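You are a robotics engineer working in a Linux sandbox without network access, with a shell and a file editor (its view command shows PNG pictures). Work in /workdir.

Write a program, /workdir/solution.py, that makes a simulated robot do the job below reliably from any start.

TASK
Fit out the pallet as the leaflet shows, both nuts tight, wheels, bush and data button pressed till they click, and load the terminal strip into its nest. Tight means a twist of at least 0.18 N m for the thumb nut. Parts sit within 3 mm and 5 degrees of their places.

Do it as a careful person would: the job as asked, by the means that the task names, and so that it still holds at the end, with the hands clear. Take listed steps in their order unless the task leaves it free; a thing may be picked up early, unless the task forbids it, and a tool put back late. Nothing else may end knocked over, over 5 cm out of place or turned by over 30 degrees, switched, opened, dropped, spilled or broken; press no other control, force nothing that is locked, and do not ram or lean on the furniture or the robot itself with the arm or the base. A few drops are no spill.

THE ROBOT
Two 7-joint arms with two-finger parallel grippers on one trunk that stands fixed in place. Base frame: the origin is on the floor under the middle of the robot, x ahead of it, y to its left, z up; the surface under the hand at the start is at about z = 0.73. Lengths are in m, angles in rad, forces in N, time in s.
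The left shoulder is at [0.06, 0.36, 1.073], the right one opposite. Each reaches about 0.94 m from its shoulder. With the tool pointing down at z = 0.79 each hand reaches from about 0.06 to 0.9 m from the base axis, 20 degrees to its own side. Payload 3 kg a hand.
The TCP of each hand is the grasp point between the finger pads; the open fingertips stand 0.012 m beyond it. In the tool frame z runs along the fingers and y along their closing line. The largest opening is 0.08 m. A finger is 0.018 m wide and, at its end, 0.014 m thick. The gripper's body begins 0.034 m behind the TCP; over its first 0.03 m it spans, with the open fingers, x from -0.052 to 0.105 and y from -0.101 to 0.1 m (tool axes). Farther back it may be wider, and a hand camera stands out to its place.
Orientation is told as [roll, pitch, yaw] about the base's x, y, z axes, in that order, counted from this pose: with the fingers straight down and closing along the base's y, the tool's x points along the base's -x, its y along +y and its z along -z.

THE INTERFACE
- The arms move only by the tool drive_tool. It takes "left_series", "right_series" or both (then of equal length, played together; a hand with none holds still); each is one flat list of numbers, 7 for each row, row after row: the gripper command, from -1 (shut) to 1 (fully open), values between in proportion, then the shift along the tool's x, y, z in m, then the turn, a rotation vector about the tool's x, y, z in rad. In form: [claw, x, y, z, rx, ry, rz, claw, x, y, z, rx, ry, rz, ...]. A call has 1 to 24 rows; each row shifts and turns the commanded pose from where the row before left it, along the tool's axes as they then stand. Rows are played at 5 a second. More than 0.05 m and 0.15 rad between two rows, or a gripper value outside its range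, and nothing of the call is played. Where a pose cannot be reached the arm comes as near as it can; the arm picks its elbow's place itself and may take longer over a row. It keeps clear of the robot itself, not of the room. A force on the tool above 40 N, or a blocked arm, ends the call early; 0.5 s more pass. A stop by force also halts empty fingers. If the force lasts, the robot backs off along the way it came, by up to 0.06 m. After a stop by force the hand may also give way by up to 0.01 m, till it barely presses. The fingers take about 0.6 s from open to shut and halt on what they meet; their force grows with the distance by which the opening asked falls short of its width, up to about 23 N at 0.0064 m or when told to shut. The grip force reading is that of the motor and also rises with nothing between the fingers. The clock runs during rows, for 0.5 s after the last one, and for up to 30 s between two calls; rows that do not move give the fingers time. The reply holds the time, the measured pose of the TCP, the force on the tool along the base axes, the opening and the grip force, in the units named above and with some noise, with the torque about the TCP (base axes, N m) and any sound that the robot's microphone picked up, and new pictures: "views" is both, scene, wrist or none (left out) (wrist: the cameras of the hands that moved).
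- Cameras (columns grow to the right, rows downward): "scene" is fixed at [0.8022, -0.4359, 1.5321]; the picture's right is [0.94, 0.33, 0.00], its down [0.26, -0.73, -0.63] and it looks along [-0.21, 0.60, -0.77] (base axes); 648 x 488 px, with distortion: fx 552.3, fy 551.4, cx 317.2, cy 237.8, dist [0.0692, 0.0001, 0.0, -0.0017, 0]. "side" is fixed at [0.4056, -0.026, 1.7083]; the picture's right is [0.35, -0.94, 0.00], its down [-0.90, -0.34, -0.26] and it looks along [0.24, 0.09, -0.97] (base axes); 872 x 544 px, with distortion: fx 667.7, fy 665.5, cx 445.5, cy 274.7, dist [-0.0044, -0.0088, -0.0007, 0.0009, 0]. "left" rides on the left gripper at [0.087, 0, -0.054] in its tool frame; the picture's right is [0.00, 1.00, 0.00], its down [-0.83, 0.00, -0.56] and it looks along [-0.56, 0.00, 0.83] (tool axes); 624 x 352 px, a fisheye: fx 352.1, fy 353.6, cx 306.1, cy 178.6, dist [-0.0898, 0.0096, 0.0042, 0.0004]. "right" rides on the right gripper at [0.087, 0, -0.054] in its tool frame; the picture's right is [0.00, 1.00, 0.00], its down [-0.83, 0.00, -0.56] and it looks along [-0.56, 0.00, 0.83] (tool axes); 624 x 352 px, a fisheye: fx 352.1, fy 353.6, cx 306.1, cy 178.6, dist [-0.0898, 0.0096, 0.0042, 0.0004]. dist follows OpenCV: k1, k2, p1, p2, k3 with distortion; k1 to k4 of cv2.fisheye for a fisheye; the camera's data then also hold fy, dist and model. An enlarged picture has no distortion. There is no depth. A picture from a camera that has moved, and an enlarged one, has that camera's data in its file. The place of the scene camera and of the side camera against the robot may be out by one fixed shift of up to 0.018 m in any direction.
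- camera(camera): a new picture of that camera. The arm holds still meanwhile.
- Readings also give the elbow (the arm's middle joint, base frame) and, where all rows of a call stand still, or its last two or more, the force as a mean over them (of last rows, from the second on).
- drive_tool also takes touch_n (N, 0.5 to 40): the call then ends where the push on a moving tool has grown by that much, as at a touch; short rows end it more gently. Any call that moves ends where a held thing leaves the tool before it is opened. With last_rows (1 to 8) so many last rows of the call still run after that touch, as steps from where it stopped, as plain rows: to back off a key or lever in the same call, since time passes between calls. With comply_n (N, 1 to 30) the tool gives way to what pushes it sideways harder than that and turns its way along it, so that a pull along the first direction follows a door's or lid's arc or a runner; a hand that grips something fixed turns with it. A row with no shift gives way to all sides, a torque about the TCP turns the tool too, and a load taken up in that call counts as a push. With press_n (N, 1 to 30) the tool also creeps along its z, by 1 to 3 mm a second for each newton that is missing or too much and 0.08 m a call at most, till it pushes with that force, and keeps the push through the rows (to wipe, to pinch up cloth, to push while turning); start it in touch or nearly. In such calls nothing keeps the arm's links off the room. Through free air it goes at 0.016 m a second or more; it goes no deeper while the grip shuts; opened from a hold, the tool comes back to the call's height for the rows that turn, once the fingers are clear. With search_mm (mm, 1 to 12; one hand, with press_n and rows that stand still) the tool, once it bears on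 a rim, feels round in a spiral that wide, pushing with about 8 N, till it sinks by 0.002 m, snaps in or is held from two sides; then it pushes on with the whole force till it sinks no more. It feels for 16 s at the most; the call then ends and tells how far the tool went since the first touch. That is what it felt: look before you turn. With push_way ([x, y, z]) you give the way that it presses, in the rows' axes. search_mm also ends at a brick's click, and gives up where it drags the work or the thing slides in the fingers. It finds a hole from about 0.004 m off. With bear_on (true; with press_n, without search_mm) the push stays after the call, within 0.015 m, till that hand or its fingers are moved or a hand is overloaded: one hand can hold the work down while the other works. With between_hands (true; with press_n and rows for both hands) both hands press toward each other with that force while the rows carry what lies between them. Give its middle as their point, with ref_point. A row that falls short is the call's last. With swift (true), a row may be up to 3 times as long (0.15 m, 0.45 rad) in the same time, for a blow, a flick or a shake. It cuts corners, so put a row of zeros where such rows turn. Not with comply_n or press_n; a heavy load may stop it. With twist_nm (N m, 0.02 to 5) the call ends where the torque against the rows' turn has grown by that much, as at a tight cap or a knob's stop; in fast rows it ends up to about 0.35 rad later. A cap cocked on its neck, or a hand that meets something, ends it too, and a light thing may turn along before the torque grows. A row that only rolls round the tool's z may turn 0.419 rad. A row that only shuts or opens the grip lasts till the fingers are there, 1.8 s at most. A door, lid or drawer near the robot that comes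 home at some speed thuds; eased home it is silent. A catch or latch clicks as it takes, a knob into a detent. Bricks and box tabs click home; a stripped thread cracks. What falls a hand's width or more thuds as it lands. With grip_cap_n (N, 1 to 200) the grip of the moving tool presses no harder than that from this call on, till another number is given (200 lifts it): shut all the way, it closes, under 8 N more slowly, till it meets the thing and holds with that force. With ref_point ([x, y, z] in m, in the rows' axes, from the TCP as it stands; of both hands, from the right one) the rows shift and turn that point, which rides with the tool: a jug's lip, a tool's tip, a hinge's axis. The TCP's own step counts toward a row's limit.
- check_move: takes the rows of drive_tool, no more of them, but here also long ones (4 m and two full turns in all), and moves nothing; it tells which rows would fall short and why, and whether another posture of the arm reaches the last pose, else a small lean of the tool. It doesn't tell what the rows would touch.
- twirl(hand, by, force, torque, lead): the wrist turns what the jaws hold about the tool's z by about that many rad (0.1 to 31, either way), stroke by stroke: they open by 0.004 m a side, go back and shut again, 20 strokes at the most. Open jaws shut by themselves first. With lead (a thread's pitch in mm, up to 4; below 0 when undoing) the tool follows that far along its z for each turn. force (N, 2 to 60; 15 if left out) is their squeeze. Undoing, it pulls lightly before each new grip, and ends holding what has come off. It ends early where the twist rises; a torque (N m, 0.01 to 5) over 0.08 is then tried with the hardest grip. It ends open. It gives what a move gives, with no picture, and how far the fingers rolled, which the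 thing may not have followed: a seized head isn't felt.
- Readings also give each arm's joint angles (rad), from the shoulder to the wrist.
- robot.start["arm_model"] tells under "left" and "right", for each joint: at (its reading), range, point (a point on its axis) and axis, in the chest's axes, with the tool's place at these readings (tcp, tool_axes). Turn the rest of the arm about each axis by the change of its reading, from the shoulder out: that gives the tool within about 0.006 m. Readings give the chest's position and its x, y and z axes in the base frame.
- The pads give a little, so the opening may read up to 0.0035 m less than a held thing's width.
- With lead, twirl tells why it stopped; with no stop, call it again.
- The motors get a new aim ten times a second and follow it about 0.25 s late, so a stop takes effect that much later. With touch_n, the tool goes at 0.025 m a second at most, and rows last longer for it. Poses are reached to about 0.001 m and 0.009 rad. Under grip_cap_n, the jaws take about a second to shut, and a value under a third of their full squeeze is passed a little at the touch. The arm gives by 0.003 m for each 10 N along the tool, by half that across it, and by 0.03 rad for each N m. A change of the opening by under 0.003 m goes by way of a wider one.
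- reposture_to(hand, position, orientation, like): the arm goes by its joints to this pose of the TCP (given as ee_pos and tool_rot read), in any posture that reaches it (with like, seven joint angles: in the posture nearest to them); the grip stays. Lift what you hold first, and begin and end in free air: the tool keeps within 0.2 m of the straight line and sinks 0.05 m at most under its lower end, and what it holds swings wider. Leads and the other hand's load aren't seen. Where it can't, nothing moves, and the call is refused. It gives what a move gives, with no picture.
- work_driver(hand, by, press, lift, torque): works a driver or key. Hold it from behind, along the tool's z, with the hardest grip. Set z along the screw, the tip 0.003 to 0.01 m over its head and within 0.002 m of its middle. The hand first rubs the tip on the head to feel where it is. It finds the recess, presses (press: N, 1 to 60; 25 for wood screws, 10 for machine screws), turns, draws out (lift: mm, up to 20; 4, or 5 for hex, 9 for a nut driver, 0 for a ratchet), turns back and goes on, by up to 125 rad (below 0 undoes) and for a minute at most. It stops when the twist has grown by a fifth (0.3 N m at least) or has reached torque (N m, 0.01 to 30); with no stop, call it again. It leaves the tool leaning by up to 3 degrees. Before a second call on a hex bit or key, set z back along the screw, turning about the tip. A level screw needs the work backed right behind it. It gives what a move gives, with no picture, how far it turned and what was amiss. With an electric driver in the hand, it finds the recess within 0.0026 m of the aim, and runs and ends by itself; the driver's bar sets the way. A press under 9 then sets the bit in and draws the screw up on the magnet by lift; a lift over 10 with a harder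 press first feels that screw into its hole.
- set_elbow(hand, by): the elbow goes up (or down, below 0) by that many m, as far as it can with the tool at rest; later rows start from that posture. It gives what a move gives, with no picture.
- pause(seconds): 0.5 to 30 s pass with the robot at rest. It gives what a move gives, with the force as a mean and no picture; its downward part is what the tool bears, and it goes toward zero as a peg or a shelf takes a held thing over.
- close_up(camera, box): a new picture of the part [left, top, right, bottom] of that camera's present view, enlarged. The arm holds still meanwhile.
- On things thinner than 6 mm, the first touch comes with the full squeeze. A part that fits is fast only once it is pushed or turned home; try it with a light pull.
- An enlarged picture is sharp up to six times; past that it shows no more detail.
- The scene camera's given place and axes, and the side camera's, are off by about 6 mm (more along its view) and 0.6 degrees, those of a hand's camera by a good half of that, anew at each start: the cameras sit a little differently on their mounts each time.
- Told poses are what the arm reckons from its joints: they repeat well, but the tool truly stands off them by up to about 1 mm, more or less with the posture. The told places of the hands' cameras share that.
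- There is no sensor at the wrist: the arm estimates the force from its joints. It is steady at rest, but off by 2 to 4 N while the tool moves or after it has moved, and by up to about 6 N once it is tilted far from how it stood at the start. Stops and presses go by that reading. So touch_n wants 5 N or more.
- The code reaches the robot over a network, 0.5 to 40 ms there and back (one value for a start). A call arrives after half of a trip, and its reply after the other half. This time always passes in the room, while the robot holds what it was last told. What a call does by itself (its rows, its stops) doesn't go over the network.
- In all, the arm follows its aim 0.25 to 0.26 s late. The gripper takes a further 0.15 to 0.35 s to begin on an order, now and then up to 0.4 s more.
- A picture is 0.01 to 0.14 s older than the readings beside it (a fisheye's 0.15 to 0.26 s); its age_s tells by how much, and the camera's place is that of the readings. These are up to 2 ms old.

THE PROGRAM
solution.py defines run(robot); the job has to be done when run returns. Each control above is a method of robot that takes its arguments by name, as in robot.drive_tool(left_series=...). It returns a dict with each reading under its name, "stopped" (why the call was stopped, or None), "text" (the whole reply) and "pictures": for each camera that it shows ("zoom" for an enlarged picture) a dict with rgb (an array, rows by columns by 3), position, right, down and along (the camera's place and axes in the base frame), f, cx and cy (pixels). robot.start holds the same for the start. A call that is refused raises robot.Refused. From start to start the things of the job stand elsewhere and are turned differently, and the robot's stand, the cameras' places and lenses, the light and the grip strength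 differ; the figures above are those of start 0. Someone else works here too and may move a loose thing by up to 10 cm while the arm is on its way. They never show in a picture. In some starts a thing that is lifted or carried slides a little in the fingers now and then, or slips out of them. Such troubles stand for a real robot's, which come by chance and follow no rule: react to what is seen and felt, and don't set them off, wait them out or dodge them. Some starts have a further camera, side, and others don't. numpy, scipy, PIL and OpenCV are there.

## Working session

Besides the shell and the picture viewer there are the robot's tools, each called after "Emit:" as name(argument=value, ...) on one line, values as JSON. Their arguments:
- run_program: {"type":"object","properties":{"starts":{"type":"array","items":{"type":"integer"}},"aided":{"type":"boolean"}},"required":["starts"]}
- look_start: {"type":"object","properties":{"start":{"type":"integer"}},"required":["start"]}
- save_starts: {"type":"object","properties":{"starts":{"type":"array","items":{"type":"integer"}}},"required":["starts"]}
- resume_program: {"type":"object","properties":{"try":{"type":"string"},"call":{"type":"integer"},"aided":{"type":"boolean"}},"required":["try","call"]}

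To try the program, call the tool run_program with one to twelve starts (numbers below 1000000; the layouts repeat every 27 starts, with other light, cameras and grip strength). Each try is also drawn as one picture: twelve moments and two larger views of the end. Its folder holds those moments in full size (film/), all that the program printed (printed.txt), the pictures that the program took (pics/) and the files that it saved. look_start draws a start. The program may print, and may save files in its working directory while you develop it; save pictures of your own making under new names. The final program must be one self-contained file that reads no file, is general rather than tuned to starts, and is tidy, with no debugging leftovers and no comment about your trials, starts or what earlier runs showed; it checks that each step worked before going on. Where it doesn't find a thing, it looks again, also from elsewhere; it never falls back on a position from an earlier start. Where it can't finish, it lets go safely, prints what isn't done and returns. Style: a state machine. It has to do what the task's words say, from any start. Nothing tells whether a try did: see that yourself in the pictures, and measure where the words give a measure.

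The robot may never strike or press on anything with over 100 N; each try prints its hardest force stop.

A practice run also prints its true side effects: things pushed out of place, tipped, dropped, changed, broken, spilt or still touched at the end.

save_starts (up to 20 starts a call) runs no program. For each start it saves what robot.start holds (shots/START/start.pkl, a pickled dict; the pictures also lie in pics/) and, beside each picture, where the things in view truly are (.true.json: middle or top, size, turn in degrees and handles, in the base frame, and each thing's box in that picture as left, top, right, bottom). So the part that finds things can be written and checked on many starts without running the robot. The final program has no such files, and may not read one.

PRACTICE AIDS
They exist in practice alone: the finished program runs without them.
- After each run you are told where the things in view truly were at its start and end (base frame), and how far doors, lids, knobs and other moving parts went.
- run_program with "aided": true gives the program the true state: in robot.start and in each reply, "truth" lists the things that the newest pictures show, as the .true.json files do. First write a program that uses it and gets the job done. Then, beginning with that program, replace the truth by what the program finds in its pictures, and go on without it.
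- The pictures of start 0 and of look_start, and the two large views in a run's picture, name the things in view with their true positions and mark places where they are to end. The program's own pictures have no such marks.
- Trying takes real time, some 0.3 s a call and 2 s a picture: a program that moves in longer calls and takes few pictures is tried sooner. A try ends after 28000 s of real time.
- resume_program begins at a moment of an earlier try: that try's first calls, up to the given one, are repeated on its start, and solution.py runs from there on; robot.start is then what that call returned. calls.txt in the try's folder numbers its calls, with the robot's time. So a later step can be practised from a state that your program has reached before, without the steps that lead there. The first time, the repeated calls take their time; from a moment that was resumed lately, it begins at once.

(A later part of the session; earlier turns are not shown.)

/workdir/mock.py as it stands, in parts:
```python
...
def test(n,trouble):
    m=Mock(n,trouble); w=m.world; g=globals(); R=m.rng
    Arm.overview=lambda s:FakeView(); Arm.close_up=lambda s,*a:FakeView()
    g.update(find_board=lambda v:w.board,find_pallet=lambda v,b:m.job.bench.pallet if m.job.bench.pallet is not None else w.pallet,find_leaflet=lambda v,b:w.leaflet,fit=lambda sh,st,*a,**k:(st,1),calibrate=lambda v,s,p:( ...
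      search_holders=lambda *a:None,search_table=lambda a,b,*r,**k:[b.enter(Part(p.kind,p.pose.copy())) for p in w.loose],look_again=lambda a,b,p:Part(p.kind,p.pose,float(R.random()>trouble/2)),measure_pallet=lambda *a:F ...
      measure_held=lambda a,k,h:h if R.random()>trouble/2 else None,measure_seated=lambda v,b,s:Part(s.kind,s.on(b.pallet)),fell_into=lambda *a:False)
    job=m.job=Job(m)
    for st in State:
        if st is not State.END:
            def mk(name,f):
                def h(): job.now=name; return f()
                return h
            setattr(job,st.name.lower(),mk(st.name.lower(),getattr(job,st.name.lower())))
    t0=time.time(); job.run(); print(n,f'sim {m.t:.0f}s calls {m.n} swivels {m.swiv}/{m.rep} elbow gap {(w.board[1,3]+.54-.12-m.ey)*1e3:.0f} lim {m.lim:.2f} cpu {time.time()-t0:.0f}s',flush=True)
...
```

```bash
cd /workdir && cat src/d_arm.py; cat tail.py
```

```text
# ---------------------------------------------------------------- the arms

class Mishap(Exception):
    """A step did not work out; the state machine takes stock and goes on from there."""


WRIST_BEHIND, WRIST_ASIDE = 0.207, 0.088
UPPER_ARM, FOREARM = 0.327, 0.393
LONGEST_SHIFT, LONGEST_TURN, LONGEST_ROLL, MOST_ROWS = 0.045, 0.14, 0.4, 24
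GIVE_PER_NEWTON, FULL_SQUEEZE = 0.3 * MM, 200
STAGE = 7                             # waypoints in one call
ELBOW_RADIUS, ELBOW_PLAY = 0.12, 0.025  # the elbow's housing, and the room to leave beside it
ELBOW_STRAY = 0.05                    # how far the elbow may be to one side of its highest place
SWIVEL_STEP, MOST_SWIVEL_STEPS = 0.2, 12


class Chain:
    """An arm's joints, which follow the tool by moving as little as they can."""

    def __init__(self, model, chest):
        self.points, self.axes = np.array(model["point"]) + chest, unit(np.array(model["axis"]))
        self.zero, self.limits = np.array(model["at"]), np.array(model["range"])
        self.tool = pose(model["tcp"] + chest, Rotation.from_matrix(np.transpose(model["tool_axes"])).as_matrix())

    def at(self, joints):
        """The tool's pose, the Jacobian, and the places of shoulder, elbow and wrist."""
        moved, points, axes = np.eye(4), np.zeros((7, 3)), np.zeros((7, 3))
        for index, (point, axis, angle) in enumerate(zip(self.points, self.axes, joints - self.zero)):
            points[index], axes[index] = apply(moved, point), moved[:3, :3] @ axis
            moved = moved @ pose(point, turn(axis * angle)) @ pose(-point)
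        tool = moved @ self.tool
        return tool, np.c_[np.cross(axes, tool[:3, 3] - points), axes].T, points[[0, 3, 4]]

    def toward(self, joints, goal):
        for share in (1 / 3, 1 / 2, 1, 1):
            tool, jacobian, _ = self.at(joints)
            damped = jacobian @ jacobian.T + 1e-5 * np.eye(6)
            joints = joints + share * jacobian.T @ np.linalg.solve(damped, difference(goal, tool))
        return joints

    def elbow_along(self, joints, waypoints):
        """The elbow's y at the start and at each waypoint, and how far it has strayed aside at the end."""
        places = np.array([self.at(each)[2] for each in itertools.accumulate(waypoints, self.toward, initial=joints)])
        shoulder, elbow, wrist = places[-1]
        return places[:, 1, 1], abs((elbow - shoulder) @ unit(np.cross(UP, wrist - shoulder)))

    def swivels(self, joints, sense):
        """Postures, one small step after the other, that leave the tool where it is."""
        tool, jacobian, _ = self.at(joints)
        way = sense * np.linalg.svd(jacobian)[2][-1]
        for _ in range(MOST_SWIVEL_STEPS):
            free = np.linalg.svd(self.at(joints)[1])[2][-1]
            way = free * np.sign(free @ way)
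            joints = self.toward(joints + SWIVEL_STEP * way, tool)
            if np.any((joints < self.limits[:, 0] + 0.25) | (joints > self.limits[:, 1] - 0.25)):
                return
            yield joints


class Arm:
    """One arm: where it stands, where it was told to go, what it reaches, and its camera."""

    def __init__(self, robot, hand, readings):
        self.robot, self.hand, self.readings = robot, hand, readings
        self.side = 1 if hand == "left" else -1
        self.chain = Chain(robot.start["arm_model"][hand], np.array(robot.start["chest position"]))
        self.shoulder, self.roll_range = self.chain.points[0], self.chain.limits[6]
        self.aim = self.pose
        self.claw = 1.0
        self.camera = View(robot.start["pictures"][hand])
        self.mount = inverse(self.pose) @ self.camera.told
        self.correction = np.eye(4)
        self.home = pose((0.42, 0.4 * self.side, 1.03), TOOL_DOWN)

    @property
    def pose(self):
        rotation = Rotation.from_euler("xyz", self.readings[self.hand + "_tool_rot"]).as_matrix()
        return pose(self.readings[self.hand + "_ee_pos"], rotation @ TOOL_DOWN)

    @property
    def opening(self):
        return self.readings[self.hand + "_opening"]

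    @property
    def force(self):
        return np.array(self.readings[self.hand + "_wrist_force"])

    @property
    def joints(self):
        return np.array(self.readings[self.hand + "_joint angles"])

    @property
    def downward(self):
        """The way down, in the tool's axes."""
        return (-self.aim[2, :3]).tolist()

    def posture(self, poses):
        """For tool poses, with the elbow up: the reach to spare, the last joint's angle and the wrist's place."""
        axis = poses[:, :3, 2]
        flange, elbow = poses[:, :3, 3] - WRIST_BEHIND * axis, self.shoulder
        for _ in range(3):
            aside = unit(square_to(elbow - flange, axis))
            wrist = flange + WRIST_ASIDE * aside
            span = np.linalg.norm(wrist - self.shoulder, axis=1, keepdims=True)
            along = np.minimum((UPPER_ARM ** 2 - FOREARM ** 2 + span ** 2) / (2 * span), UPPER_ARM)
            outward = (wrist - self.shoulder) / span
            elbow = self.shoulder + along * outward + np.sqrt(UPPER_ARM ** 2 - along ** 2) * unit(square_to(UP, outward))
        inward = unit(square_to(self.shoulder - flange, UP))
        bent = ((unit(wrist - elbow) * axis).sum(1) < math.cos(20 * DEG)) & ((aside * inward).sum(1) > 0.3)
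        roll = self.side * np.arctan2((aside * poses[:, :3, 1]).sum(1), (aside * poses[:, :3, 0]).sum(1))
        middle = np.mean(self.roll_range)
        return np.where(bent, UPPER_ARM + FOREARM - span[:, 0], -1), middle + wrap(roll - middle), wrist

    def bearing(self, point):
        return math.atan2(point[1] - self.shoulder[1], point[0] - self.shoulder[0])

    def way(self, goal, shares):
        """Poses on the straight way to the goal, turning the way round that the last joint allows."""
        ends = []
        for end in (self.aim, goal):
            lean = swing(-UP, end[:3, 2])
            _, (roll,), (wrist,) = self.posture(end[None])
            about = self.bearing(wrist) + self.side * roll
            yaw = about + wrap(yaw_of(lean.T @ end[:3, :3] @ TOOL_DOWN) - about)
            ends.append(np.r_[end[:3, 3], turn_vector(lean), yaw])
        steps = (ends[0] + share * (ends[1] - ends[0]) for share in shares)
        return np.array([pose(step[:3], turn(step[3:6]) @ tool_rotation(step[6])) for step in steps])

    def note(self, reply):
        """Keeps the readings of a reply and counts the clicks heard."""
        self.readings.update({key: value for key, value in reply.items() if key.startswith(HANDS)})
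        self.readings["clicks"] += len(re.findall(r"heard: .*(snap|click)", reply["text"]))
        return reply

    def set_opening(self, width):
        self.claw = float(np.clip(width / 0.04 - 1, -1, 1))

    def still(self, count):
        return [[self.claw] + [0.0] * 6] * count

    def rows_to(self, goal, step=LONGEST_SHIFT, turn_step=LONGEST_TURN):
        """Rows that take the commanded pose straight to the goal."""
        start, rows = self.aim, []
        change = difference(goal, start)
        count = max(1, math.ceil(np.linalg.norm(change[:3]) / step), math.ceil(np.linalg.norm(change[3:]) / turn_step))
        for index in range(1, count + 1):
            local = inverse(self.aim) @ nudged(start, change * index / count)
            rows += self.own_rows([np.r_[local[:3, 3], turn_vector(local[:3, :3])]])
        return rows

    def rows_back(self, start):
        """Rows that undo a roll of up to half a turn about the tool's z, and end at the start."""
        angle = wrap(yaw_of(inverse(start) @ self.aim) - math.pi / 2) + math.pi / 2
        count = math.ceil(abs(angle) / LONGEST_ROLL + 1e-6)
        rows = self.own_rows([[0, 0, 0, 0, 0, -angle / count]] * count)
        return rows + self.rows_to(start)

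    def own_rows(self, steps):
        """Rows for shifts and turns along the tool's own axes."""
        steps = np.round(steps, 4)
        for step in steps:
            self.aim = self.aim @ pose(step[:3], turn(step[3:]))
        return [[self.claw, *step] for step in steps.tolist()]

    def play(self, rows, **options):
        """Plays rows. Returns whether they were stopped as the options ask; any other stop is a mishap."""
        for first in range(0, len(rows), MOST_ROWS):
            series = [number for row in rows[first:first + MOST_ROWS] for number in row]
            reply = self.note(self.robot.drive_tool(**{self.hand + "_series": series}, **options))
            stop = reply["stopped"] or ("out of reach" if "out of reach" in reply["text"] else None)
            if stop or "press_n" in options:
                self.aim = self.pose
            if stop and not (options and re.search("asked|sank|feel|felt|search", stop)):
                raise Mishap(f"the {self.hand} arm was {stop}")
            if stop:
                return True
        return False

    def move(self, *goals, step=LONGEST_SHIFT, settle=0):
        """Moves through free air, then rests for some rows."""
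        self.play([row for goal in goals for row in self.rows_to(goal, step)] + self.still(settle))
        if settle:
            error = difference(self.pose, self.aim)
            self.aim = nudged(self.aim, error * (1 if np.linalg.norm(error[:3]) > 1.5 * MM else 0.3))

    def follow(self, waypoints, wall):
        """Goes a longer way and comes to rest; in stages, which are shorter where the elbow nears the wall's y."""
        limit = wall - ELBOW_RADIUS
        while waypoints:
            self.place_elbow(waypoints[:STAGE], limit)
            ys, _ = self.chain.elbow_along(self.joints, waypoints[:STAGE])
            safe = (ys <= ys[0]) | (ys + 0.4 * (ys - ys[0]) < limit - ELBOW_PLAY / 3)
            count = np.cumprod(safe[1:]).sum()
            if not count:
                raise Mishap(f"the {self.hand} elbow has no room by the wall")
            self.move(*waypoints[:count], settle=3 if count == len(waypoints) else 0)
            waypoints = waypoints[count:]

    def place_elbow(self, waypoints, limit):
        """Swivels the elbow if, on that way, it would come near the limit of its y or stray to one side."""
        def cost(posture, play):
            ys, stray = chain.elbow_along(posture, waypoints)
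            return stray + 20 * max(ys.max() + play - limit, 0)

        chain, joints = self.chain, self.joints
        if cost(joints, ELBOW_PLAY) < ELBOW_STRAY:
            return
        bound, choices = max(limit - ELBOW_PLAY, chain.at(joints)[2][1, 1]), [[joints]]
        for sense in (1, -1):
            steps = list(itertools.takewhile(lambda posture: chain.at(posture)[2][1, 1] < bound, chain.swivels(joints, sense)))
            choices += [[joints, *steps[:count + 1]] for count in range(len(steps))]
        goal = {"position": self.aim[:3, 3].tolist(),
                "orientation": Rotation.from_matrix(self.aim[:3, :3] @ TOOL_DOWN).as_euler("xyz").tolist()}
        for posture in min(choices, key=lambda postures: cost(postures[-1], 1.5 * ELBOW_PLAY) + 0.004 * len(postures))[1:]:
            if np.abs(posture - self.joints).max() > 2 * SWIVEL_STEP:
                break
            try:
                stop = self.note(self.robot.reposture_to(hand=self.hand, like=posture.tolist(), **goal))["stopped"]
            except self.robot.Refused:
                break
            if stop:
                self.aim = self.pose
                raise Mishap(f"the {self.hand} arm was {stop}")

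    def feel_to(self, goal, force, step=0.004):
        """Moves to the goal unless something pushes back with that force first. Returns whether it did."""
        way = unit(difference(goal, self.aim)[:3])
        touched = self.play(self.rows_to(goal, step), touch_n=force)
        if touched:
            self.aim = shifted(goal, way * (way @ difference(self.pose, goal)[:3]))
        return touched

    def push_down(self, height, force):
        """Goes straight down to bear with that force on something expected at that height."""
        depth = max(self.aim[2, 3] - height, 0) + force * GIVE_PER_NEWTON + 2 * MM
        return self.feel_to(raised(self.aim, -depth), force, step=0.003)

    def feel_for_hole(self):
        """Bears down lightly and circles till what is held sinks in."""
        self.play(self.still(2), press_n=9, search_mm=3, push_way=self.downward)

    def work_fingers(self, width):
        self.set_opening(width)
        self.play(self.still(1), grip_cap_n=FULL_SQUEEZE)

    def looking_at(self, point, reach, rotation):
        """The tool's pose, turned so, that has the point in the middle of the picture at that distance."""
        return pose(point - rotation @ apply(self.mount, [0, 0, reach]), rotation)

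    def view_of(self, picture, screens=()):
        view = View(picture, self.correction)
        view.screens = [(hand_shape(self.opening), self.pose), *screens]
        return view

    def overview(self):
        return self.view_of(self.robot.camera(camera=self.hand)["pictures"][self.hand])

    def close_up(self, point, radius, screens=()):
        """An enlarged picture of a ball round the point, with the things that may hide some of it."""
        camera = self.camera
        local = apply(inverse(self.pose @ self.mount @ self.correction), [point])
        half = np.clip(radius / np.linalg.norm(local) * camera.focal[0], 52, camera.size[1] / 2)
        middle = np.clip(pixels_of(local, camera.focal, camera.centre, camera.lens)[0], half, camera.size - half)
        box = np.r_[middle - half, middle + half].round().astype(int).tolist()
        return self.view_of(self.robot.close_up(camera=self.hand, box=box)["pictures"]["zoom"], screens)


def move_together(arms, shift, step):
    """Shifts both hands alike."""
    rows = {arm.hand + "_series": arm.rows_to(shifted(arm.aim, shift), step) + arm.still(1) for arm in arms}
    count = max(map(len, rows.values()))
    series = {key: sum(own + own[-1:] * (count - len(own)), []) for key, own in rows.items()}
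    if arms[0].note(arms[0].robot.drive_tool(**series))["stopped"]:
        for arm in arms:
            arm.aim = arm.pose
        raise Mishap("the hands were stopped as they moved together")


# ---- development logging (not part of the final program)
import time as _time, pickle as _pickle, traceback as _tb
np.set_printoptions(precision=1, suppress=True, linewidth=220)
_log = open('log.txt', 'w'); _rec = open('rec.pkl', 'wb')
_S = dict(calls=0, t=0.0, pics=0, job=None, truth=[], ey=0)
def L(*a): print(*a, file=_log, flush=True)
def P(p): return f"{p[:3,3]*1e3} tilt {angle_between(p[:3,2],UP)/DEG:.1f} yaw {yaw_of(p)/DEG:.1f}"
class _Robot:
    def __init__(s, r): s.r = r; s.start = r.start; s.Refused = r.Refused
    def __getattr__(s, name):
        def call(**kw):
            _S['calls'] += 1
            rep = getattr(s.r, name)(**kw)
            _S['t'] = rep.get('time_s', _S['t'])
            if rep.get('pictures'): _S['pics'] += 1
            if rep.get('truth'): _S['truth'] = rep['truth']
            if 'left_elbow' in rep: _S['ey'] = max(_S['ey'], rep['left_elbow'][1])
            if name == 'reposture_to': L(f"    [{_S['calls']}] ELBOW {kw['hand']} {np.array(_S['el'][kw['hand']])*100} -> {np.array(rep[kw['hand']+'_elbow'])*100} dq {np.abs(np.array(rep[kw['hand']+'_joint angles'])-kw['like']).max():.3f} dp {(np.array(rep[kw['hand']+'_ee_pos'])-kw['position'])*1e3} t {_S['t']:.1f} {rep['stopped'] or ''}")
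            if 'left_elbow' in rep: _S['el'] = {h: rep[h+'_elbow'] for h in HANDS}
            if name == 'drive_tool':
                h = 'left' if 'left_series' in kw else 'right'
                extra = [x for x in rep['text'].split('\n') if not re.match(r'(time_s|left_|right_|chest|truth|left joints|right joints|stops so far)', x.strip())]
                opts = {k: v for k, v in kw.items() if 'series' not in k and k not in ('push_way', 'grip_cap_n')}
                if opts or extra or abs(np.array(rep[h+'_wrist_force'])).max() > 7:
                    L(f"    [{_S['calls']}] {h[0]} {opts} {np.array(rep[h+'_ee_pos'])*1e3} F{np.array(rep[h+'_wrist_force'])} Tz {rep[h+'_ft_torque'][2]} op {rep[h+'_opening']*1e3:.1f}", ' | '.join(x[:110] for x in extra))
                elif kw[h+'_series'][1:6] == [0]*5 and len(kw[h+'_series']) == 7 and kw[h+'_series'][6]: _S.setdefault('rip', []).append((rep[h+'_opening']*1e3, rep[h+'_ft_torque'][2], rep[h+'_finger_force']))
            return rep
        return call
def _wrap_state(name):
    f = getattr(Job, name)
    def g(self):
        L(f"[{_S['calls']} p{_S['pics']}] {_S['t']:.0f}s cpu {_time.process_time():.0f} {name.upper()}")
        try: r = f(self)
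        except Mishap as e: L('  MISHAP', e); raise
        m = self.move
        if name == 'choose' and r is State.APPROACH:
            ln = lambda p: angle_between(p[:3, 2], -UP) / DEG
            L(f"  {m.part.kind.name} {P(m.part.pose)} {m.arm.hand} -> {m.seat.at if m.seat else 'spot '+P(m.target)} cost {m.cost:.1f} w {m.grip.width:.1f} play {m.play} lean {ln(m.pick):.0f}/{ln(m.target@m.grip.tool):.0f}")
        if name == 'choose' and r is State.DRAG: L(f"  DRAG {m.part.kind.name} {P(m.part.pose)} {m.arm.hand} from {P(m.start)} by {m.shift*1e3} cost {m.cost:.1f}")
        if name == 'survey':
            for p in self.bench.loose: L('  ', p.kind.name, P(p.pose), f'{p.score:.2f}')
        if name in ('find_kit', 'survey', 'calibrate', 'pull_pallet'):
            b = self.bench; L('  board', P(b.board), 'pallet', P(b.pallet), 'leaflet', P(b.leaflet))
        if name == 'calibrate':
            for a in self.arms: L('  corr', a.correction[:3, 3] * 1e3, turn_vector(a.correction[:3, :3]) / DEG)
        if name == 'carry' and r is State.INSERT: L('  target', P(m.target), 'tool z goal %.1f' % ((m.target @ inverse(self.held))[2, 3] * 1e3))
        return r
    setattr(Job, name, g)
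for _s in State:
    if _s is not State.END: _wrap_state(_s.name.lower())
_move = Arm.move
def _logged_move(arm, *goals, **k):
    ys, _ = arm.chain.elbow_along(arm.joints, goals); q0 = arm.joints
    _pickle.dump((arm.hand, q0, arm.aim, goals), _mov)
    try: _move(arm, *goals, **k)
    finally:
        y = arm.readings[arm.hand + '_elbow'][1]; _pickle.dump((arm.joints, arm.pose), _mov); _mov.flush()
        if abs(y - ys[-1]) > .012: L(f"    [{_S['calls']}] PRED {arm.hand} from {ys[0]*1e3:.0f} pred {ys[-1]*1e3:.0f} got {y*1e3:.0f} q {q0} -> {arm.joints}")
Arm.move = _logged_move; _mov = open('mov.pkl', 'wb')
def _plain(x):
    b = _S['job'].bench
    if isinstance(x, Arm): return ('arm', x.hand)
    if isinstance(x, Kind): return ('kind', x.name)
    if isinstance(x, Part): return ('part', x.kind.name, x.pose, x.score, b.loose.index(x) if x in b.loose else -1)
    if isinstance(x, Seat): return ('seat', b.seats.index(x))
    if isinstance(x, Bench): return ('bench',)
    if isinstance(x, (View, Terrain)): return (type(x).__name__,)
    if isinstance(x, Shape): return ('shape', next((k.name for k in LEAFLET_ORDER if k.shape is x), '?'))
    if isinstance(x, (list, tuple)): return ('list', [_plain(y) for y in x])
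    return ('value', x)
def _snapshot():
    j = _S['job']; b = j.bench
    return dict(board=b.board, pallet=b.pallet, leaflet=b.leaflet, loose=[(p.kind.name, p.pose, p.score) for p in b.loose],
                seats=[(s.filled, s.done, s.height) for s in b.seats], corr={a.hand: a.correction for a in j.arms}, mount={a.hand: a.mount for a in j.arms},
                readings={k: v for k, v in j.readings.items() if k.startswith(HANDS)}, call=_S['calls'], pics=_S['pics'], truth=_S['truth'])
def _wrap(name, show):
    f = globals()[name]
    def g(*a, **k):
        snap, args = _snapshot(), [_plain(x) for x in a]
        try: r = f(*a, **k)
        except Mishap: _pickle.dump((name, snap, args, None), _rec); _rec.flush(); raise
        _pickle.dump((name, snap, args, _plain(r)), _rec); _rec.flush()
        L(f"  p{_S['pics']} {name}:", show(r, *a, **k)); return r
    globals()[name] = g
def _d(a, b): d = difference(a, b); return f"{d[:3]*1e3} {d[3:]/DEG}"
_wrap('look_again', lambda r, arm, b, part: f"{r.score:.2f} {_d(matched(r.kind, r.pose, part.pose), part.pose)}")
_wrap('identify', lambda r, kind, spot, *a, **k: f"{kind.name} {r[1]:.2f} {P(r[0])} from {spot[:2,3]*1e3}")
_wrap('measure_seated', lambda r, view, b, seat, *a: f"{seat.kind.name} {r.score:.2f} {_d(matched(r.kind, r.pose, seat.on(b.pallet)), seat.on(b.pallet))}")
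_wrap('measure_pallet', lambda r, arm, b, *a: f"{P(b.pallet)} {agreement(PALLET, b.pallet, [r]):.2f}")
_wrap('stray_spots', lambda r, *a: ' '.join(str(p[:2,3]*1e3) for p in r))
_wrap('fingers_slip', lambda r, arm: f"{r} " + ' '.join('%.1f/%.2f' % x[:2] for x in _S['rip']) + ' gf %.1f' % _S.pop('rip')[-1][2])
def _held(r, arm, kind, held):
    return ('None' if r is None else _d(r, held)) + f' op {arm.opening*1e3:.1f} gf {arm.readings[arm.hand+"_finger_force"]}'
_wrap('measure_held', _held)
def run(robot):
    job = _S['job'] = Job(_Robot(robot))
    try: job.run()
    except Exception: L(_tb.format_exc()); raise
    print(f"t {_S['t']:.0f} calls {_S['calls']} mishaps {len(job.mishaps)} cpu {_time.process_time():.0f} elbow y {_S['ey']:.2f}")
```

```bash
cd /workdir && cat src/g_planning.py
```

```text
# ---------------------------------------------------------------- planning grips and ways

PAD_POINT, PAD_TIP, PAD_HALF = 6, 12.5, 9  # mm: the point of the pad that takes a part, its end, its half width
PICK_PLAYS, RELEASE_PLAY = (5, 2), 2.5     # mm between each open finger and the part
PRESS_OPENING = 10                         # mm: leaves room for a post between the fingertips
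LEAST_SPARE_REACH = 0.012
ROLL_MARGIN = 0.45
RELAY_COST = 5


# The hand's body, the box on its back, the camera with its bracket, and the last link, in the tool frame.
HAND_SKIN = np.vstack([box_skin((-20, -101, -90), (20, 101, -34), 14), box_skin((-52, -42, -95), (-24, 42, -42), 14),
                       box_skin((20, -15, -95), (75, 15, -66), 15), box_skin((70, -24, -72), (98, 24, -49), 14),
                       box_skin((80, -24, -100), (112, 24, -74), 16), box_skin((-40, -40, -230), (40, 40, -100), 40)])
WRIST_SKIN = 0.07 * unit(np.array([p for p in itertools.product((-1, 0, 1), repeat=3) if any(p)], float))


@cache
def finger_skin(width, play):
    """The room that the fingers take between holding that width and standing off it by play."""
    one = np.vstack([box_skin((-half, width / 2, near), (half, width / 2 + play + thickness, far), 4 if far > 10 else 7)
                     for near, far, thickness, half in FINGER_SECTIONS])
    return np.vstack([one, one * [1, -1, 1]])


def carried(poses, points):
    """The points of the tool frame for each of many poses."""
    return points @ poses[:, :3, :3].transpose(0, 2, 1) + poses[:, None, :3, 3]


def pose_costs(arm, poses, terrain, fingers):
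    """How awkward each tool pose is; infinite if it is out of reach or would hit something."""
    slant = np.abs(poses[:, 2, 1])
    costs = np.where((slant < 0.5) & (poses[:, 2, 2] < -0.45), 5 * slant, np.inf)
    left = np.flatnonzero(np.isfinite(costs))
    spare, roll, wrist = arm.posture(poses[left])
    low, high = arm.roll_range
    possible = (spare > LEAST_SPARE_REACH) & (roll > low + ROLL_MARGIN) & (roll < high - ROLL_MARGIN)
    costs[left] += np.where(possible, 60 * np.maximum(0.035 - spare, 0) + 0.25 * np.abs(roll), np.inf)
    left, wrist = left[possible], wrist[possible]
    body = np.minimum(terrain.gap(carried(poses[left], HAND_SKIN), 7), terrain.gap(wrist[:, None] + WRIST_SKIN, 7))
    costs[left] += np.where(body < 3 * MM, np.inf, np.maximum(1.5 - body / 0.01, 0))
    left = np.flatnonzero(np.isfinite(costs))
    points = carried(poses[left], fingers)
    for margin, penalty in ((1, np.inf), (3, 2), (6, 0.7)):
        costs[left] += np.where(terrain.gap(points, margin) < 0.4 * MM, penalty, 0)
    return costs


def crowding(points, terrain):
    """How short of room a part would be with its points at each of many places; 100 or more off the bare board."""
    near = sum(penalty * (terrain.under(points, margin).max(-1) > BOARD_TOP + MM) for margin, penalty in ((8, 100), (18, 2), (30, 1)))
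    return near + 100 * (terrain.under(points, -8).min(-1) < BOARD_TOP - MM)


def touching(point):
    """Tool poses that put the fingertips on a point from above, and a cost for each."""
    yaws, leans = np.array(list(itertools.product(range(0, 360, 15), (0, -12, 12, -24, 24)))).T
    tips = [pose((-np.sign(lean) * PAD_HALF * MM, 0, -PAD_TIP * MM)) for lean in leans]
    return np.array([pose(point, tool_rotation(yaw * DEG, lean * DEG)) for yaw, lean in zip(yaws, leans)]) @ tips, np.abs(leans) / 12


@dataclass
class Grip:
    """The tool's pose in a part's frame, and the width in mm that it then holds."""
    tool: np.ndarray
    width: float
    cost: float = 0.0
    onset: np.ndarray = None  # the tool's pose as it shuts, if that tips the part
    firm: bool = True         # good enough to fit the part with


def pad_depth(lean):
    """How far in mm the lowest corner of a leaning finger lies under its pad's point."""
    return (PAD_TIP - PAD_POINT) * math.cos(lean) + PAD_HALF * abs(math.sin(lean))


def grip_pose(point, yaw, lean):
    """The tool's pose that has its pad's point at that point, given in mm."""
    rotation = tool_rotation(yaw, lean)
    return pose((np.array(point) - PAD_POINT * rotation[:, 2]) * MM, rotation)


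def plain_grips(kind):
    """Grips across a part. Those that lean far serve where it lies on its side."""
    leans = {sign * lean for lean in (0, 10, 20, 30, 35, 40, 45, 50, 55, 60, 70, 80, 90) for sign in (-1, 1)}
    shifts = {NEST: (0, -20, 20, -40, 40), STRIP: (0, -12, 12)}.get(kind, (0,))
    sides = [(yaw, kind.width) for yaw in ((90, -90) if kind.spins == 1 else (90,))] + [(0, 26)] * (kind is FLAG)
    for (yaw, width), lean, shift, lift in itertools.product(sides, sorted(leans), shifts, (0, 2.5)):
        if abs(lean) > 30 and (kind is NEST or shift):
            continue
        toward_hand = unit(square_to(-tool_rotation(yaw * DEG, lean * DEG)[:, 2], UP))
        when_lying = max(0, pad_depth((90 - abs(lean)) * DEG) + 1.3 - kind.width / 2) if abs(lean) >= 30 else 0
        for offset in {0, when_lying}:
            point = offset * toward_hand + [0, shift, kind.floor + 2 + pad_depth(lean * DEG) + lift]
            cost = abs(lean) / 12 + abs(shift) / 25 + lift / 2 + offset / 2 + 3 * (width != kind.width)
            yield Grip(grip_pose(point, yaw * DEG, lean * DEG), width, cost)


def reaching_grips(kind):
    """Grips that get at the strip or the nest where no plain one does: tipped over, or by a wall of the pocket."""
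    if kind is STRIP:
        choices = [(0, 30, 0.5, tip) for tip in (-12, 12)]
    else:
        choices = [(x, width, 3, tip * np.sign(x)) for x, width in ((-25.25, 5.5), (18.25, 19.5)) for tip in (0, 6, 11)]
    for (x, width, floor, tip), yaw, shift, lean in itertools.product(choices, (90, -90), (0, -22, 22), (0, -15, 15)):
        if kind is STRIP or not lean:
            tool = grip_pose((x, shift, floor + pad_depth(lean * DEG)), yaw * DEG, lean * DEG)
            pivot = pose(np.array([x - np.sign(tip) * width / 2 * (kind is NEST), 0, floor]) * MM)
            onset = pivot @ pose(rotation=about_y(tip * DEG)) @ inverse(pivot) @ tool
            yield Grip(tool, width, 4 + abs(tip) / 5 + abs(shift) / 22 + abs(lean) / 12, onset, firm=False)


def lengthwise_grips(kind):
    """Grips from end to end of a round part that lies on its side."""
    heights = kind.shape.skin[:, 2] / MM
    least = max(0, pad_depth(0) + 1.3 - kind.width / 2)
    for side, rise in itertools.product((-1, 1), {least, max(least, 4)}):
        point = np.array([rise, 0, (heights.max() + heights.min()) / 2])
        tool = pose(point * MM, about_y(90 * DEG)) @ grip_pose((0, 0, 0), side * 90 * DEG, 0)
        yield Grip(tool, np.ptp(heights), 5 + (rise - least) / 2, firm=False)


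def overturned_grips(kind):
    """Grips for a part that has fallen badly: upside down, askew or on edge."""
    heights = kind.shape.skin[:, 2] / MM
    if not kind.reversible and kind is not NEST:
        upside_down = pose((0, 0, (heights.max() + kind.floor) * MM), about_y(math.pi))
        yield from (Grip(upside_down @ grip.tool, grip.width, grip.cost + 1, firm=False) for grip in plain_grips(kind))
    if kind.spins == ROUND:
        for lean, (along, back) in itertools.product(range(0, 360, 15), ((0, 0), (0, 4), (-5, 2), (5, 2))):
            tool = grip_pose((0, 0, 0), 90 * DEG, lean * DEG) @ pose(np.array([along, 0, -back]) * MM)
            yield Grip(tool, kind.width, 8 + (abs(along) + back) / 3, firm=False)
    else:
        leans = range(-30, 31, 15) if kind is NEST else range(-50, 51, 5)
        for side, yaw, lean in itertools.product((-90, 90), (-90, 90), leans):
            tool = grip_pose((0, 0, kind.width / 2 - 9), yaw * DEG, lean * DEG)
            yield Grip(pose(rotation=about_y(side * DEG)) @ tool, np.ptp(heights), 6 + abs(lean) / 12, firm=False)


@cache
def grips_of(kind):
    """The ways to hold a part, the plainest first."""
    grips = list(plain_grips(kind))
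    if kind is not FLAG:
        grips += [*(lengthwise_grips if kind.spins == ROUND else reaching_grips)(kind), *overturned_grips(kind)]
    return sorted(grips, key=lambda grip: grip.cost)


def spun(kind, poses):
    """Each of the poses in all the turns that leave the part looking the same."""
    spins = np.array([pose(rotation=about_z(2 * math.pi * index / kind.spins)) for index in range(kind.spins)])
    return (np.array(poses)[:, None] @ spins).reshape(-1, 4, 4)


def alike(kind, a, b):
    """Whether two poses of a part would do equally well or badly."""
    if kind.spins != ROUND:
        return turn_between(spun(kind, [a]), b).min() < 0.1
    return angle_between(a[:3, 2], b[:3, 2]) < 0.1 and (distance(a, b) < 0.05 or a[2, 2] < 0.5)


def turn_between(poses, other):
    return np.arccos(np.clip(((poses[:, :3, :3] * other[:3, :3]).sum((1, 2)) - 1) / 2, -1, 1))


@dataclass
class Move:
    """One arm takes a part with a grip and brings it to a target: its seat or a free spot."""
    arm: Arm
    part: Part
    grip: Grip
    pick: np.ndarray
    target: np.ndarray
    cost: float
    play: float
    seat: Seat = None


@dataclass
class Drag:
    """One arm bears on a part with its shut fingertips, from that pose, and shifts them sideways."""
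    arm: Arm
    part: Part
    start: np.ndarray
    shift: np.ndarray
    cost: float
    seat = None


class Planner:
    """Chooses arms, grips and places. The more doubt, the more it strays from its first choice."""

    def __init__(self, arms, bench):
        self.arms, self.bench = arms, bench
        self.doubt = 0.0
        self.failed = []  # tool poses that could not be got to
        self.play = PICK_PLAYS[0]
        self.chance = np.random.default_rng(0)

    def best(self, arm, poses, terrain, fingers, turned_from, extra=0.0):
        """The cost and the index of the best of some tool poses."""
        costs = pose_costs(arm, poses, terrain, fingers) + extra + 0.5 * turn_between(poses, turned_from)
        costs += self.doubt * self.chance.random(len(costs))
        for failed in self.failed:
            costs += 8 * ((np.linalg.norm(poses[:, :3, 3] - failed[:3, 3], axis=1) < 0.012) & (turn_between(poses, failed) < 0.35))
        return costs.min(), costs.argmin()

    def allows(self, arm, tool, width):
        """Whether the arm can let go of something that wide at that pose."""
        return np.isfinite(pose_costs(arm, tool[None], self.bench.terrain(), finger_skin(width, RELEASE_PLAY))[0])

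    def placing(self, arm, kind, grip, terrain, targets, turned_from):
        """The cost of bringing a held part to the best of the (pose, cost) targets, and that pose."""
        poses = spun(kind, [where for where, _ in targets])
        cost, index = self.best(arm, poses @ grip.tool, terrain, finger_skin(grip.width, RELEASE_PLAY), turned_from,
                                np.repeat([cost for _, cost in targets], kind.spins))
        return cost, poses[index]

    def moving(self, part, targets, terrain, seat=None):
        """The best way to take the part to one of the targets in one grip, or None."""
        ends = [part.pose, part.pose @ END_OVER_END][:1 + part.kind.reversible]
        best, poses = None, spun(part.kind, ends)
        for grip, arm in itertools.product(grips_of(part.kind), self.arms):
            if not targets or (best and grip.cost >= best.cost):
                break
            picks = poses @ (grip.tool if grip.onset is None else grip.onset)
            if seat and not grip.firm or picks[:, 2, 2].min() > -0.45:
                continue
            cost, index = self.best(arm, picks, terrain, finger_skin(grip.width, self.play), arm.aim)
            cost += grip.cost + 0.6 * (distance(arm.aim, arm.home) < 0.02)
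            if cost < (best.cost if best else np.inf):
                more, target = self.placing(arm, part.kind, grip, terrain, targets, picks[index])
                if cost + more < (best.cost if best else np.inf):
                    best = Move(arm, part, grip, picks[index], target, cost + more, self.play, seat)
        return best

    def fitting(self, part, seat, terrain):
        return self.moving(part, [(seat.on(self.bench.pallet), 0)], terrain, seat)

    def free_spots(self, part, rotations, keep_clear=()):
        """Poses at which the part could stand on the board with room round it, each with a cost."""
        bench, spots = self.bench, []
        terrain = bench.terrain(part, keep_clear)
        grid = apply(bench.board, np.array(list(itertools.product(range(-105, 106, 21), range(-280, 281, 28), [0]))) * MM)
        far = np.max([np.linalg.norm((grid - arm.shoulder)[:, :2], axis=1) for arm in self.arms], 0)
        for rotation in rotations:
            skin = part.kind.shape.skin @ rotation.T
            costs = crowding(grid[:, None] + skin, terrain) + 8 * np.maximum(far - 0.72, 0)
            costs += np.linalg.norm(grid - part.pose[:3, 3], axis=1)
            spots += [(pose(grid[index] - skin[:, 2].min() * UP, rotation), costs[index])
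                      for index in np.argsort(costs)[:30] if costs[index] < 100]
        return spots

    def upright_spots(self, part, keep_clear=()):
        if part.kind in (DOWEL, FLAG):
            return self.empty_holders(part)
        yaws = (0,) if part.kind.spins == ROUND else np.arange(0, 360 / part.kind.spins, 45)
        return self.free_spots(part, [about_z(yaw * DEG) for yaw in yaws], keep_clear)

    def empty_holders(self, part):
        taken = [other.pose for other in self.bench.loose if other is not part]
        return [(where, 0) for kind, where in self.bench.holders()
                if kind is part.kind and all(distance(where, other) > 0.012 for other in taken)
                ] + [(part.pose, -1)] * self.bench.in_holder(part)

    def stopovers(self, part, keep_clear):
        """Lists of targets for a part that cannot go to its seat at once, the most helpful list first."""
        yield self.upright_spots(part, keep_clear)
        turns = [about_z(yaw * DEG) for yaw in range(0, 360, 30)]
        if part.kind.rights_itself and part.tilt > 30 * DEG:
            tilt = about_x(part.kind.rights_itself * DEG)
            yield [(where, cost + 2) for where, cost in self.free_spots(part, [t @ tilt for t in turns], keep_clear)[::3]]
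        if part.tilt > 40 * DEG and part.kind is not NEST:
            on_side = about_y(90 * DEG) if part.kind is FLAG else about_x(90 * DEG)
            yield [(where, cost + 5) for where, cost in self.free_spots(part, [t @ on_side for t in turns], keep_clear)[::3]]

    def relaying(self, part, seat, terrain, keep_clear=(), twice=False):
        """A move to a free spot from which the part gets on to the seat, if there is one, at once or by another; or None."""
        for spots in self.stopovers(part, keep_clear):
            for _ in range(8):
                move = self.moving(part, spots, terrain)
                if not move:
                    break
                there = Part(part.kind, levelled(move.target))
                onward = seat and (self.relaying if twice else self.fitting)(there, seat, terrain)
                if onward or not seat:
                    move.cost += RELAY_COST + (onward.cost if onward else 0)
                    return move
                spots = [(where, cost) for where, cost in spots if not alike(part.kind, where, move.target)]
        return None

    def fetching(self, part, seat, keep_clear=()):
        """The first move of the best way to get the part into the seat or, with no seat, out of the way."""
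        terrain = self.bench.terrain(part)
        for twice, self.play in itertools.product((False, True), PICK_PLAYS):
            moves = [seat and self.fitting(part, seat, terrain)]
            if not moves[0] or moves[0].cost > RELAY_COST + 3:
                moves.append(self.relaying(part, seat, terrain, keep_clear, twice))
            if any(moves):
                return min(filter(None, moves), key=lambda move: move.cost)
        return None

    def freeing(self, part):
        """For a part that has no way to its seat: a move to a place with more room, else a drag, else None."""
        terrain, level = self.bench.terrain(part), levelled(part.pose)
        if crowding(apply(part.pose, part.kind.shape.skin), terrain) > 1:
            spots = self.free_spots(part, [about_z(yaw * DEG) @ level[:3, :3] for yaw in range(0, 360, 45)])
            for self.play in PICK_PLAYS:
                if move := self.moving(part, spots[::2], terrain):
                    return move
        elif abs(level[2, 2]) > 0.5:
            return None
        return min(self.drags(part, terrain), key=lambda drag: drag.cost, default=None)

    def drags(self, part, terrain):
        """Ways to slide a part off what it leans on, or to topple one that stands on edge onto its foot."""
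        kind, points = part.kind, apply(part.pose, part.kind.shape.cloud)
        own, middle, sunk = Terrain(placed([part])), points.mean(0), min(terrain.gap(points, -1), 0)
        for heading, length in itertools.product(range(0, 360, 15), (0.025, 0.045, 0.065)):
            way = about_z(heading * DEG)[:, 0]
            path = points + np.outer(np.arange(length, 0, -4 * MM), way)[:, None]
            overturns = abs(part.pose[2, 2]) < 0.5 and not kind.reversible and way @ part.pose[:3, 2] > -0.7
            off_table = apply(inverse(self.bench.board), path[0].mean(0))[0] < (20 - TABLE_AHEAD) * MM
            if terrain.gap(path, -1).min() < sunk - 2 * MM or off_table or overturns and kind.large:
                continue
            covered = [terrain.under(path[0], margin) > BOARD_TOP + MM for margin in (0, 3, 8, 18)]
            cost = 30 * length + 5 * overturns + 20 * covered[0].mean() + 2 * np.any(covered, 1).sum()
            spot = middle + way * 0.6 * ((points - middle) @ way).max() * (not is_level(part.pose, 15))
            spot[2] = points[np.linalg.norm((points - spot)[:, :2], axis=1) < 10 * MM, 2].max(initial=0)
            starts, extra = touching(spot)
            extra[own.gap(carried(starts, HAND_SKIN), 5) < 3 * MM] = np.inf
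            for arm in self.arms:
                at_end = pose_costs(arm, pose(length * way) @ starts, terrain, finger_skin(0, 0))
                more, index = self.best(arm, starts, terrain, finger_skin(0, 0), arm.aim, 3 * extra + at_end)
                if np.isfinite(more):
                    yield Drag(arm, part, starts[index], length * way, cost + more / 3)

    def pairing(self, parts, seats):
        """Pairs of part and seat that make the least work in all: first a part in the way, then the easiest."""
        costs, self.play = np.zeros((len(parts), len(seats))), PICK_PLAYS[0]
        for row, part in enumerate(parts if costs.size > 1 else []):
            terrain = self.bench.terrain(part)
            moves = (self.fitting(part, seat, terrain) for seat in seats)
            costs[row] = [min(move.cost if move else np.inf, RELAY_COST + 6) for move in moves]
        pairs = sorted(zip(*linear_sum_assignment(costs)), key=lambda pair: costs[pair] - 50 * self.bench.on_pallet(parts[pair[0]]))
        return [(parts[row], seats[column]) for row, column in pairs]

    def pressing(self, seat):
        """The arm and the tool's pose that put the fingertips on top of the part in a seat."""
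        top = raised(seat.on(self.bench.pallet), seat.kind.shape.skin[:, 2].max())[:3, 3]
        terrain, (poses, extra) = self.bench.terrain(seat), touching(top)
        (cost, index), arm = min(((self.best(arm, poses, terrain, finger_skin(PRESS_OPENING, 0), arm.aim, extra), arm)
                                  for arm in self.arms), key=lambda choice: choice[0])
        if not np.isfinite(cost):
            raise Mishap(f"no finger gets at the top of the {seat.kind.name}")
        return arm, poses[index]

    def viewpoint(self, arm, point, reach, turn_by):
        """A pose from which the arm's camera sees the point, as near to that distance and turn as may be."""
        choices = list(itertools.product((1, 1.15, 1.3), (1, 0.7, 0.4, 0), (0, 10, 20, 30)))
        poses = np.array([arm.looking_at(point, reach * farther, tool_rotation(arm.bearing(point) + turn_by * share, lean * DEG))
                          for farther, share, lean in choices])
        extra = np.array([5 * farther - 4 * share + lean / 20 for farther, share, lean in choices])
        costs = pose_costs(arm, poses, self.bench.terrain(), finger_skin(80, 0)) + extra
        return poses[costs.argmin()] if np.isfinite(costs.min()) else None

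    def pallet_pull(self, spare):
        """How far the pallet has to come nearer for all its seats to be reached with that much to spare."""
        def reached(seat, pallet):
            point, lean = seat.on(pallet)[:3, 3], {NUT: 0, NEST: 3, STRIP: 3}.get(seat.kind, 18) * DEG
            return any(arm.posture(pose(point, tool_rotation(arm.bearing(point), share * lean))[None])[0] > spare
                       for arm in self.arms for share in (0, 1))

        pulls = np.arange(0, 0.1, 0.005)
        return next((pull for pull in pulls if all(reached(seat, shifted(self.bench.pallet, [-pull, 0, 0]))
                                                   for seat in self.bench.seats)), pulls[-1])

    def post_grip(self, arm):
        """A grip on the pallet's front post on the arm's own side that leaves room for the other hand."""
        pallet, (x, y) = self.bench.pallet, POSTS[2]
        choices = list(itertools.product(range(60, 121, 15), (0, 10, 20, 30)))
        poses = np.array([pallet @ grip_pose((x, y * arm.side, 3 + pad_depth(lean * DEG)), -arm.side * yaw * DEG, lean * DEG)
                          for yaw, lean in choices])
        own_side = (arm.side * carried(inverse(pallet) @ poses, HAND_SKIN)[..., 1]).min(1) > 0.012
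        terrain = Terrain([thing for thing in self.bench.things() if thing[0] is not PALLET])
        extra = np.where(own_side, [abs(yaw - 90) / 20 + lean / 30 for yaw, lean in choices], np.inf)
        cost, index = self.best(arm, poses, terrain, finger_skin(8, 8), arm.aim, extra)
        return poses[index] if np.isfinite(cost) else None


def route(arm, goal, terrain, load=None):
    """Waypoints to the goal that lift the hand and its load, given as points in the tool frame, over all things."""
    fine = arm.way(goal, np.linspace(0, 1, 9))
    swept = sum(np.linalg.norm(difference(a, b)[3:]) for a, b in zip(fine, fine[1:]))
    count = max(1, math.ceil(max(distance(arm.aim, goal) / (0.85 * LONGEST_SHIFT), swept / (0.95 * LONGEST_TURN))))
    fine = arm.way(goal, np.linspace(0, 1, 3 * count + 1))
    points = np.vstack([HAND_SKIN, finger_skin(round(arm.opening / MM / 4) * 4, 10), *([] if load is None else [load])])
    heights = fine[:, 2, 3] + np.maximum(0.012 - terrain.gap(carried(fine, points), 7), 0)
    heights = np.minimum(np.maximum.accumulate(heights), np.maximum.accumulate(heights[::-1])[::-1])
    lifts = [(heights - fine[:, 2, 3])[max(index - 2, 0):index + 3].max() for index in range(0, len(fine), 3)]
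    waypoints = [raised(waypoint, lift) for waypoint, lift in zip(fine[::3], lifts)]
    return waypoints[int(lifts[0] < MM):] + [goal] * int(lifts[-1] > 0)
```

```bash
cd /workdir && sed -i 's/find_leaflet=lambda v,b:w.leaflet,fit=/find_leaflet=lambda v,b:w.leaflet,fit_level=lambda sh,st,*a,**k:(st,1),fit=/' mock.py && (OMP_NUM_THREADS=1 timeout 500 python mock.py 0 0 1 2 3 4 5 6 7 8 > /tmp/m0.txt 2>&1 & OMP_NUM_THREADS=1 timeout 500 python mock.py 0.1 9 10 11 12 13 > /tmp/m1.txt 2>&1; wait; tail -30 /tmp/m0.txt; tail -60 /tmp/m1.txt)
```

```text
The pallet is fitted out.
0 sim 502s calls 293 swivels 3/12 elbow gap 39 lim 0.30 cpu 6s
The pallet is fitted out.
1 sim 464s calls 274 swivels 3/11 elbow gap 88 lim 0.33 cpu 5s
The pallet is fitted out.
2 sim 488s calls 290 swivels 2/9 elbow gap 122 lim 0.28 cpu 7s
The pallet is fitted out.
3 sim 554s calls 318 swivels 6/22 elbow gap 70 lim 0.33 cpu 7s
The pallet is fitted out.
4 sim 562s calls 325 swivels 3/13 elbow gap 93 lim 0.33 cpu 7s
The pallet is fitted out.
5 sim 545s calls 320 swivels 5/14 elbow gap 78 lim 0.33 cpu 7s
The pallet is fitted out.
6 sim 487s calls 293 swivels 2/5 elbow gap 161 lim 0.33 cpu 5s
The pallet is fitted out.
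7 sim 472s calls 281 swivels 2/7 elbow gap 86 lim 0.33 cpu 5s
The pallet is fitted out.
8 sim 565s calls 320 swivels 8/30 elbow gap 63 lim 0.33 cpu 8s
APPROACH: the dowel is not where it was
CARRY: the left arm was a held thing left
APPROACH: the wheel is not where it was
CARRY: the left arm was a held thing left
CARRY: the left arm was a held thing left
CARRY: the left arm was a held thing left
CARRY: the bush has shifted in the fingers
CARRY: the flag has shifted in the fingers
CARRY: the left arm was a held thing left
The pallet is fitted out.
9 sim 814s calls 468 swivels 10/38 elbow gap 69 lim 0.33 cpu 12s
APPROACH: the wheel is not where it was
APPROACH: the wheel is not where it was
CARRY: the right arm was a held thing left
CARRY: the terminal strip has shifted in the fingers
The pallet is fitted out.
10 sim 629s calls 362 swivels 7/23 elbow gap 38 lim 0.33 cpu 9s
CARRY: the left arm was a held thing left
CARRY: the left arm was a held thing left
CARRY: the left arm was a held thing left
APPROACH: the thumb nut is not where it was
CARRY: the right arm was a held thing left
CARRY: the right arm was a held thing left
CARRY: the left arm was a held thing left
The pallet is fitted out.
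11 sim 727s calls 411 swivels 9/34 elbow gap 34 lim 0.32 cpu 11s
APPROACH: the dowel is not where it was
CARRY: the left arm was a held thing left
CARRY: the right arm was a held thing left
CARRY: the right arm was a held thing left
CARRY: the left arm was a held thing left
CARRY: the left arm was a held thing left
CARRY: the left arm was a held thing left
CARRY: the right arm was a held thing left
APPROACH: the data button is not where it was
CARRY: the right arm was a held thing left
APPROACH: the terminal strip is not where it was
The pallet is fitted out.
12 sim 910s calls 512 swivels 10/45 elbow gap 48 lim 0.30 cpu 14s
CARRY: the right arm was a held thing left
The pallet is fitted out.
13 sim 539s calls 310 swivels 8/28 elbow gap 85 lim 0.29 cpu 7s
```

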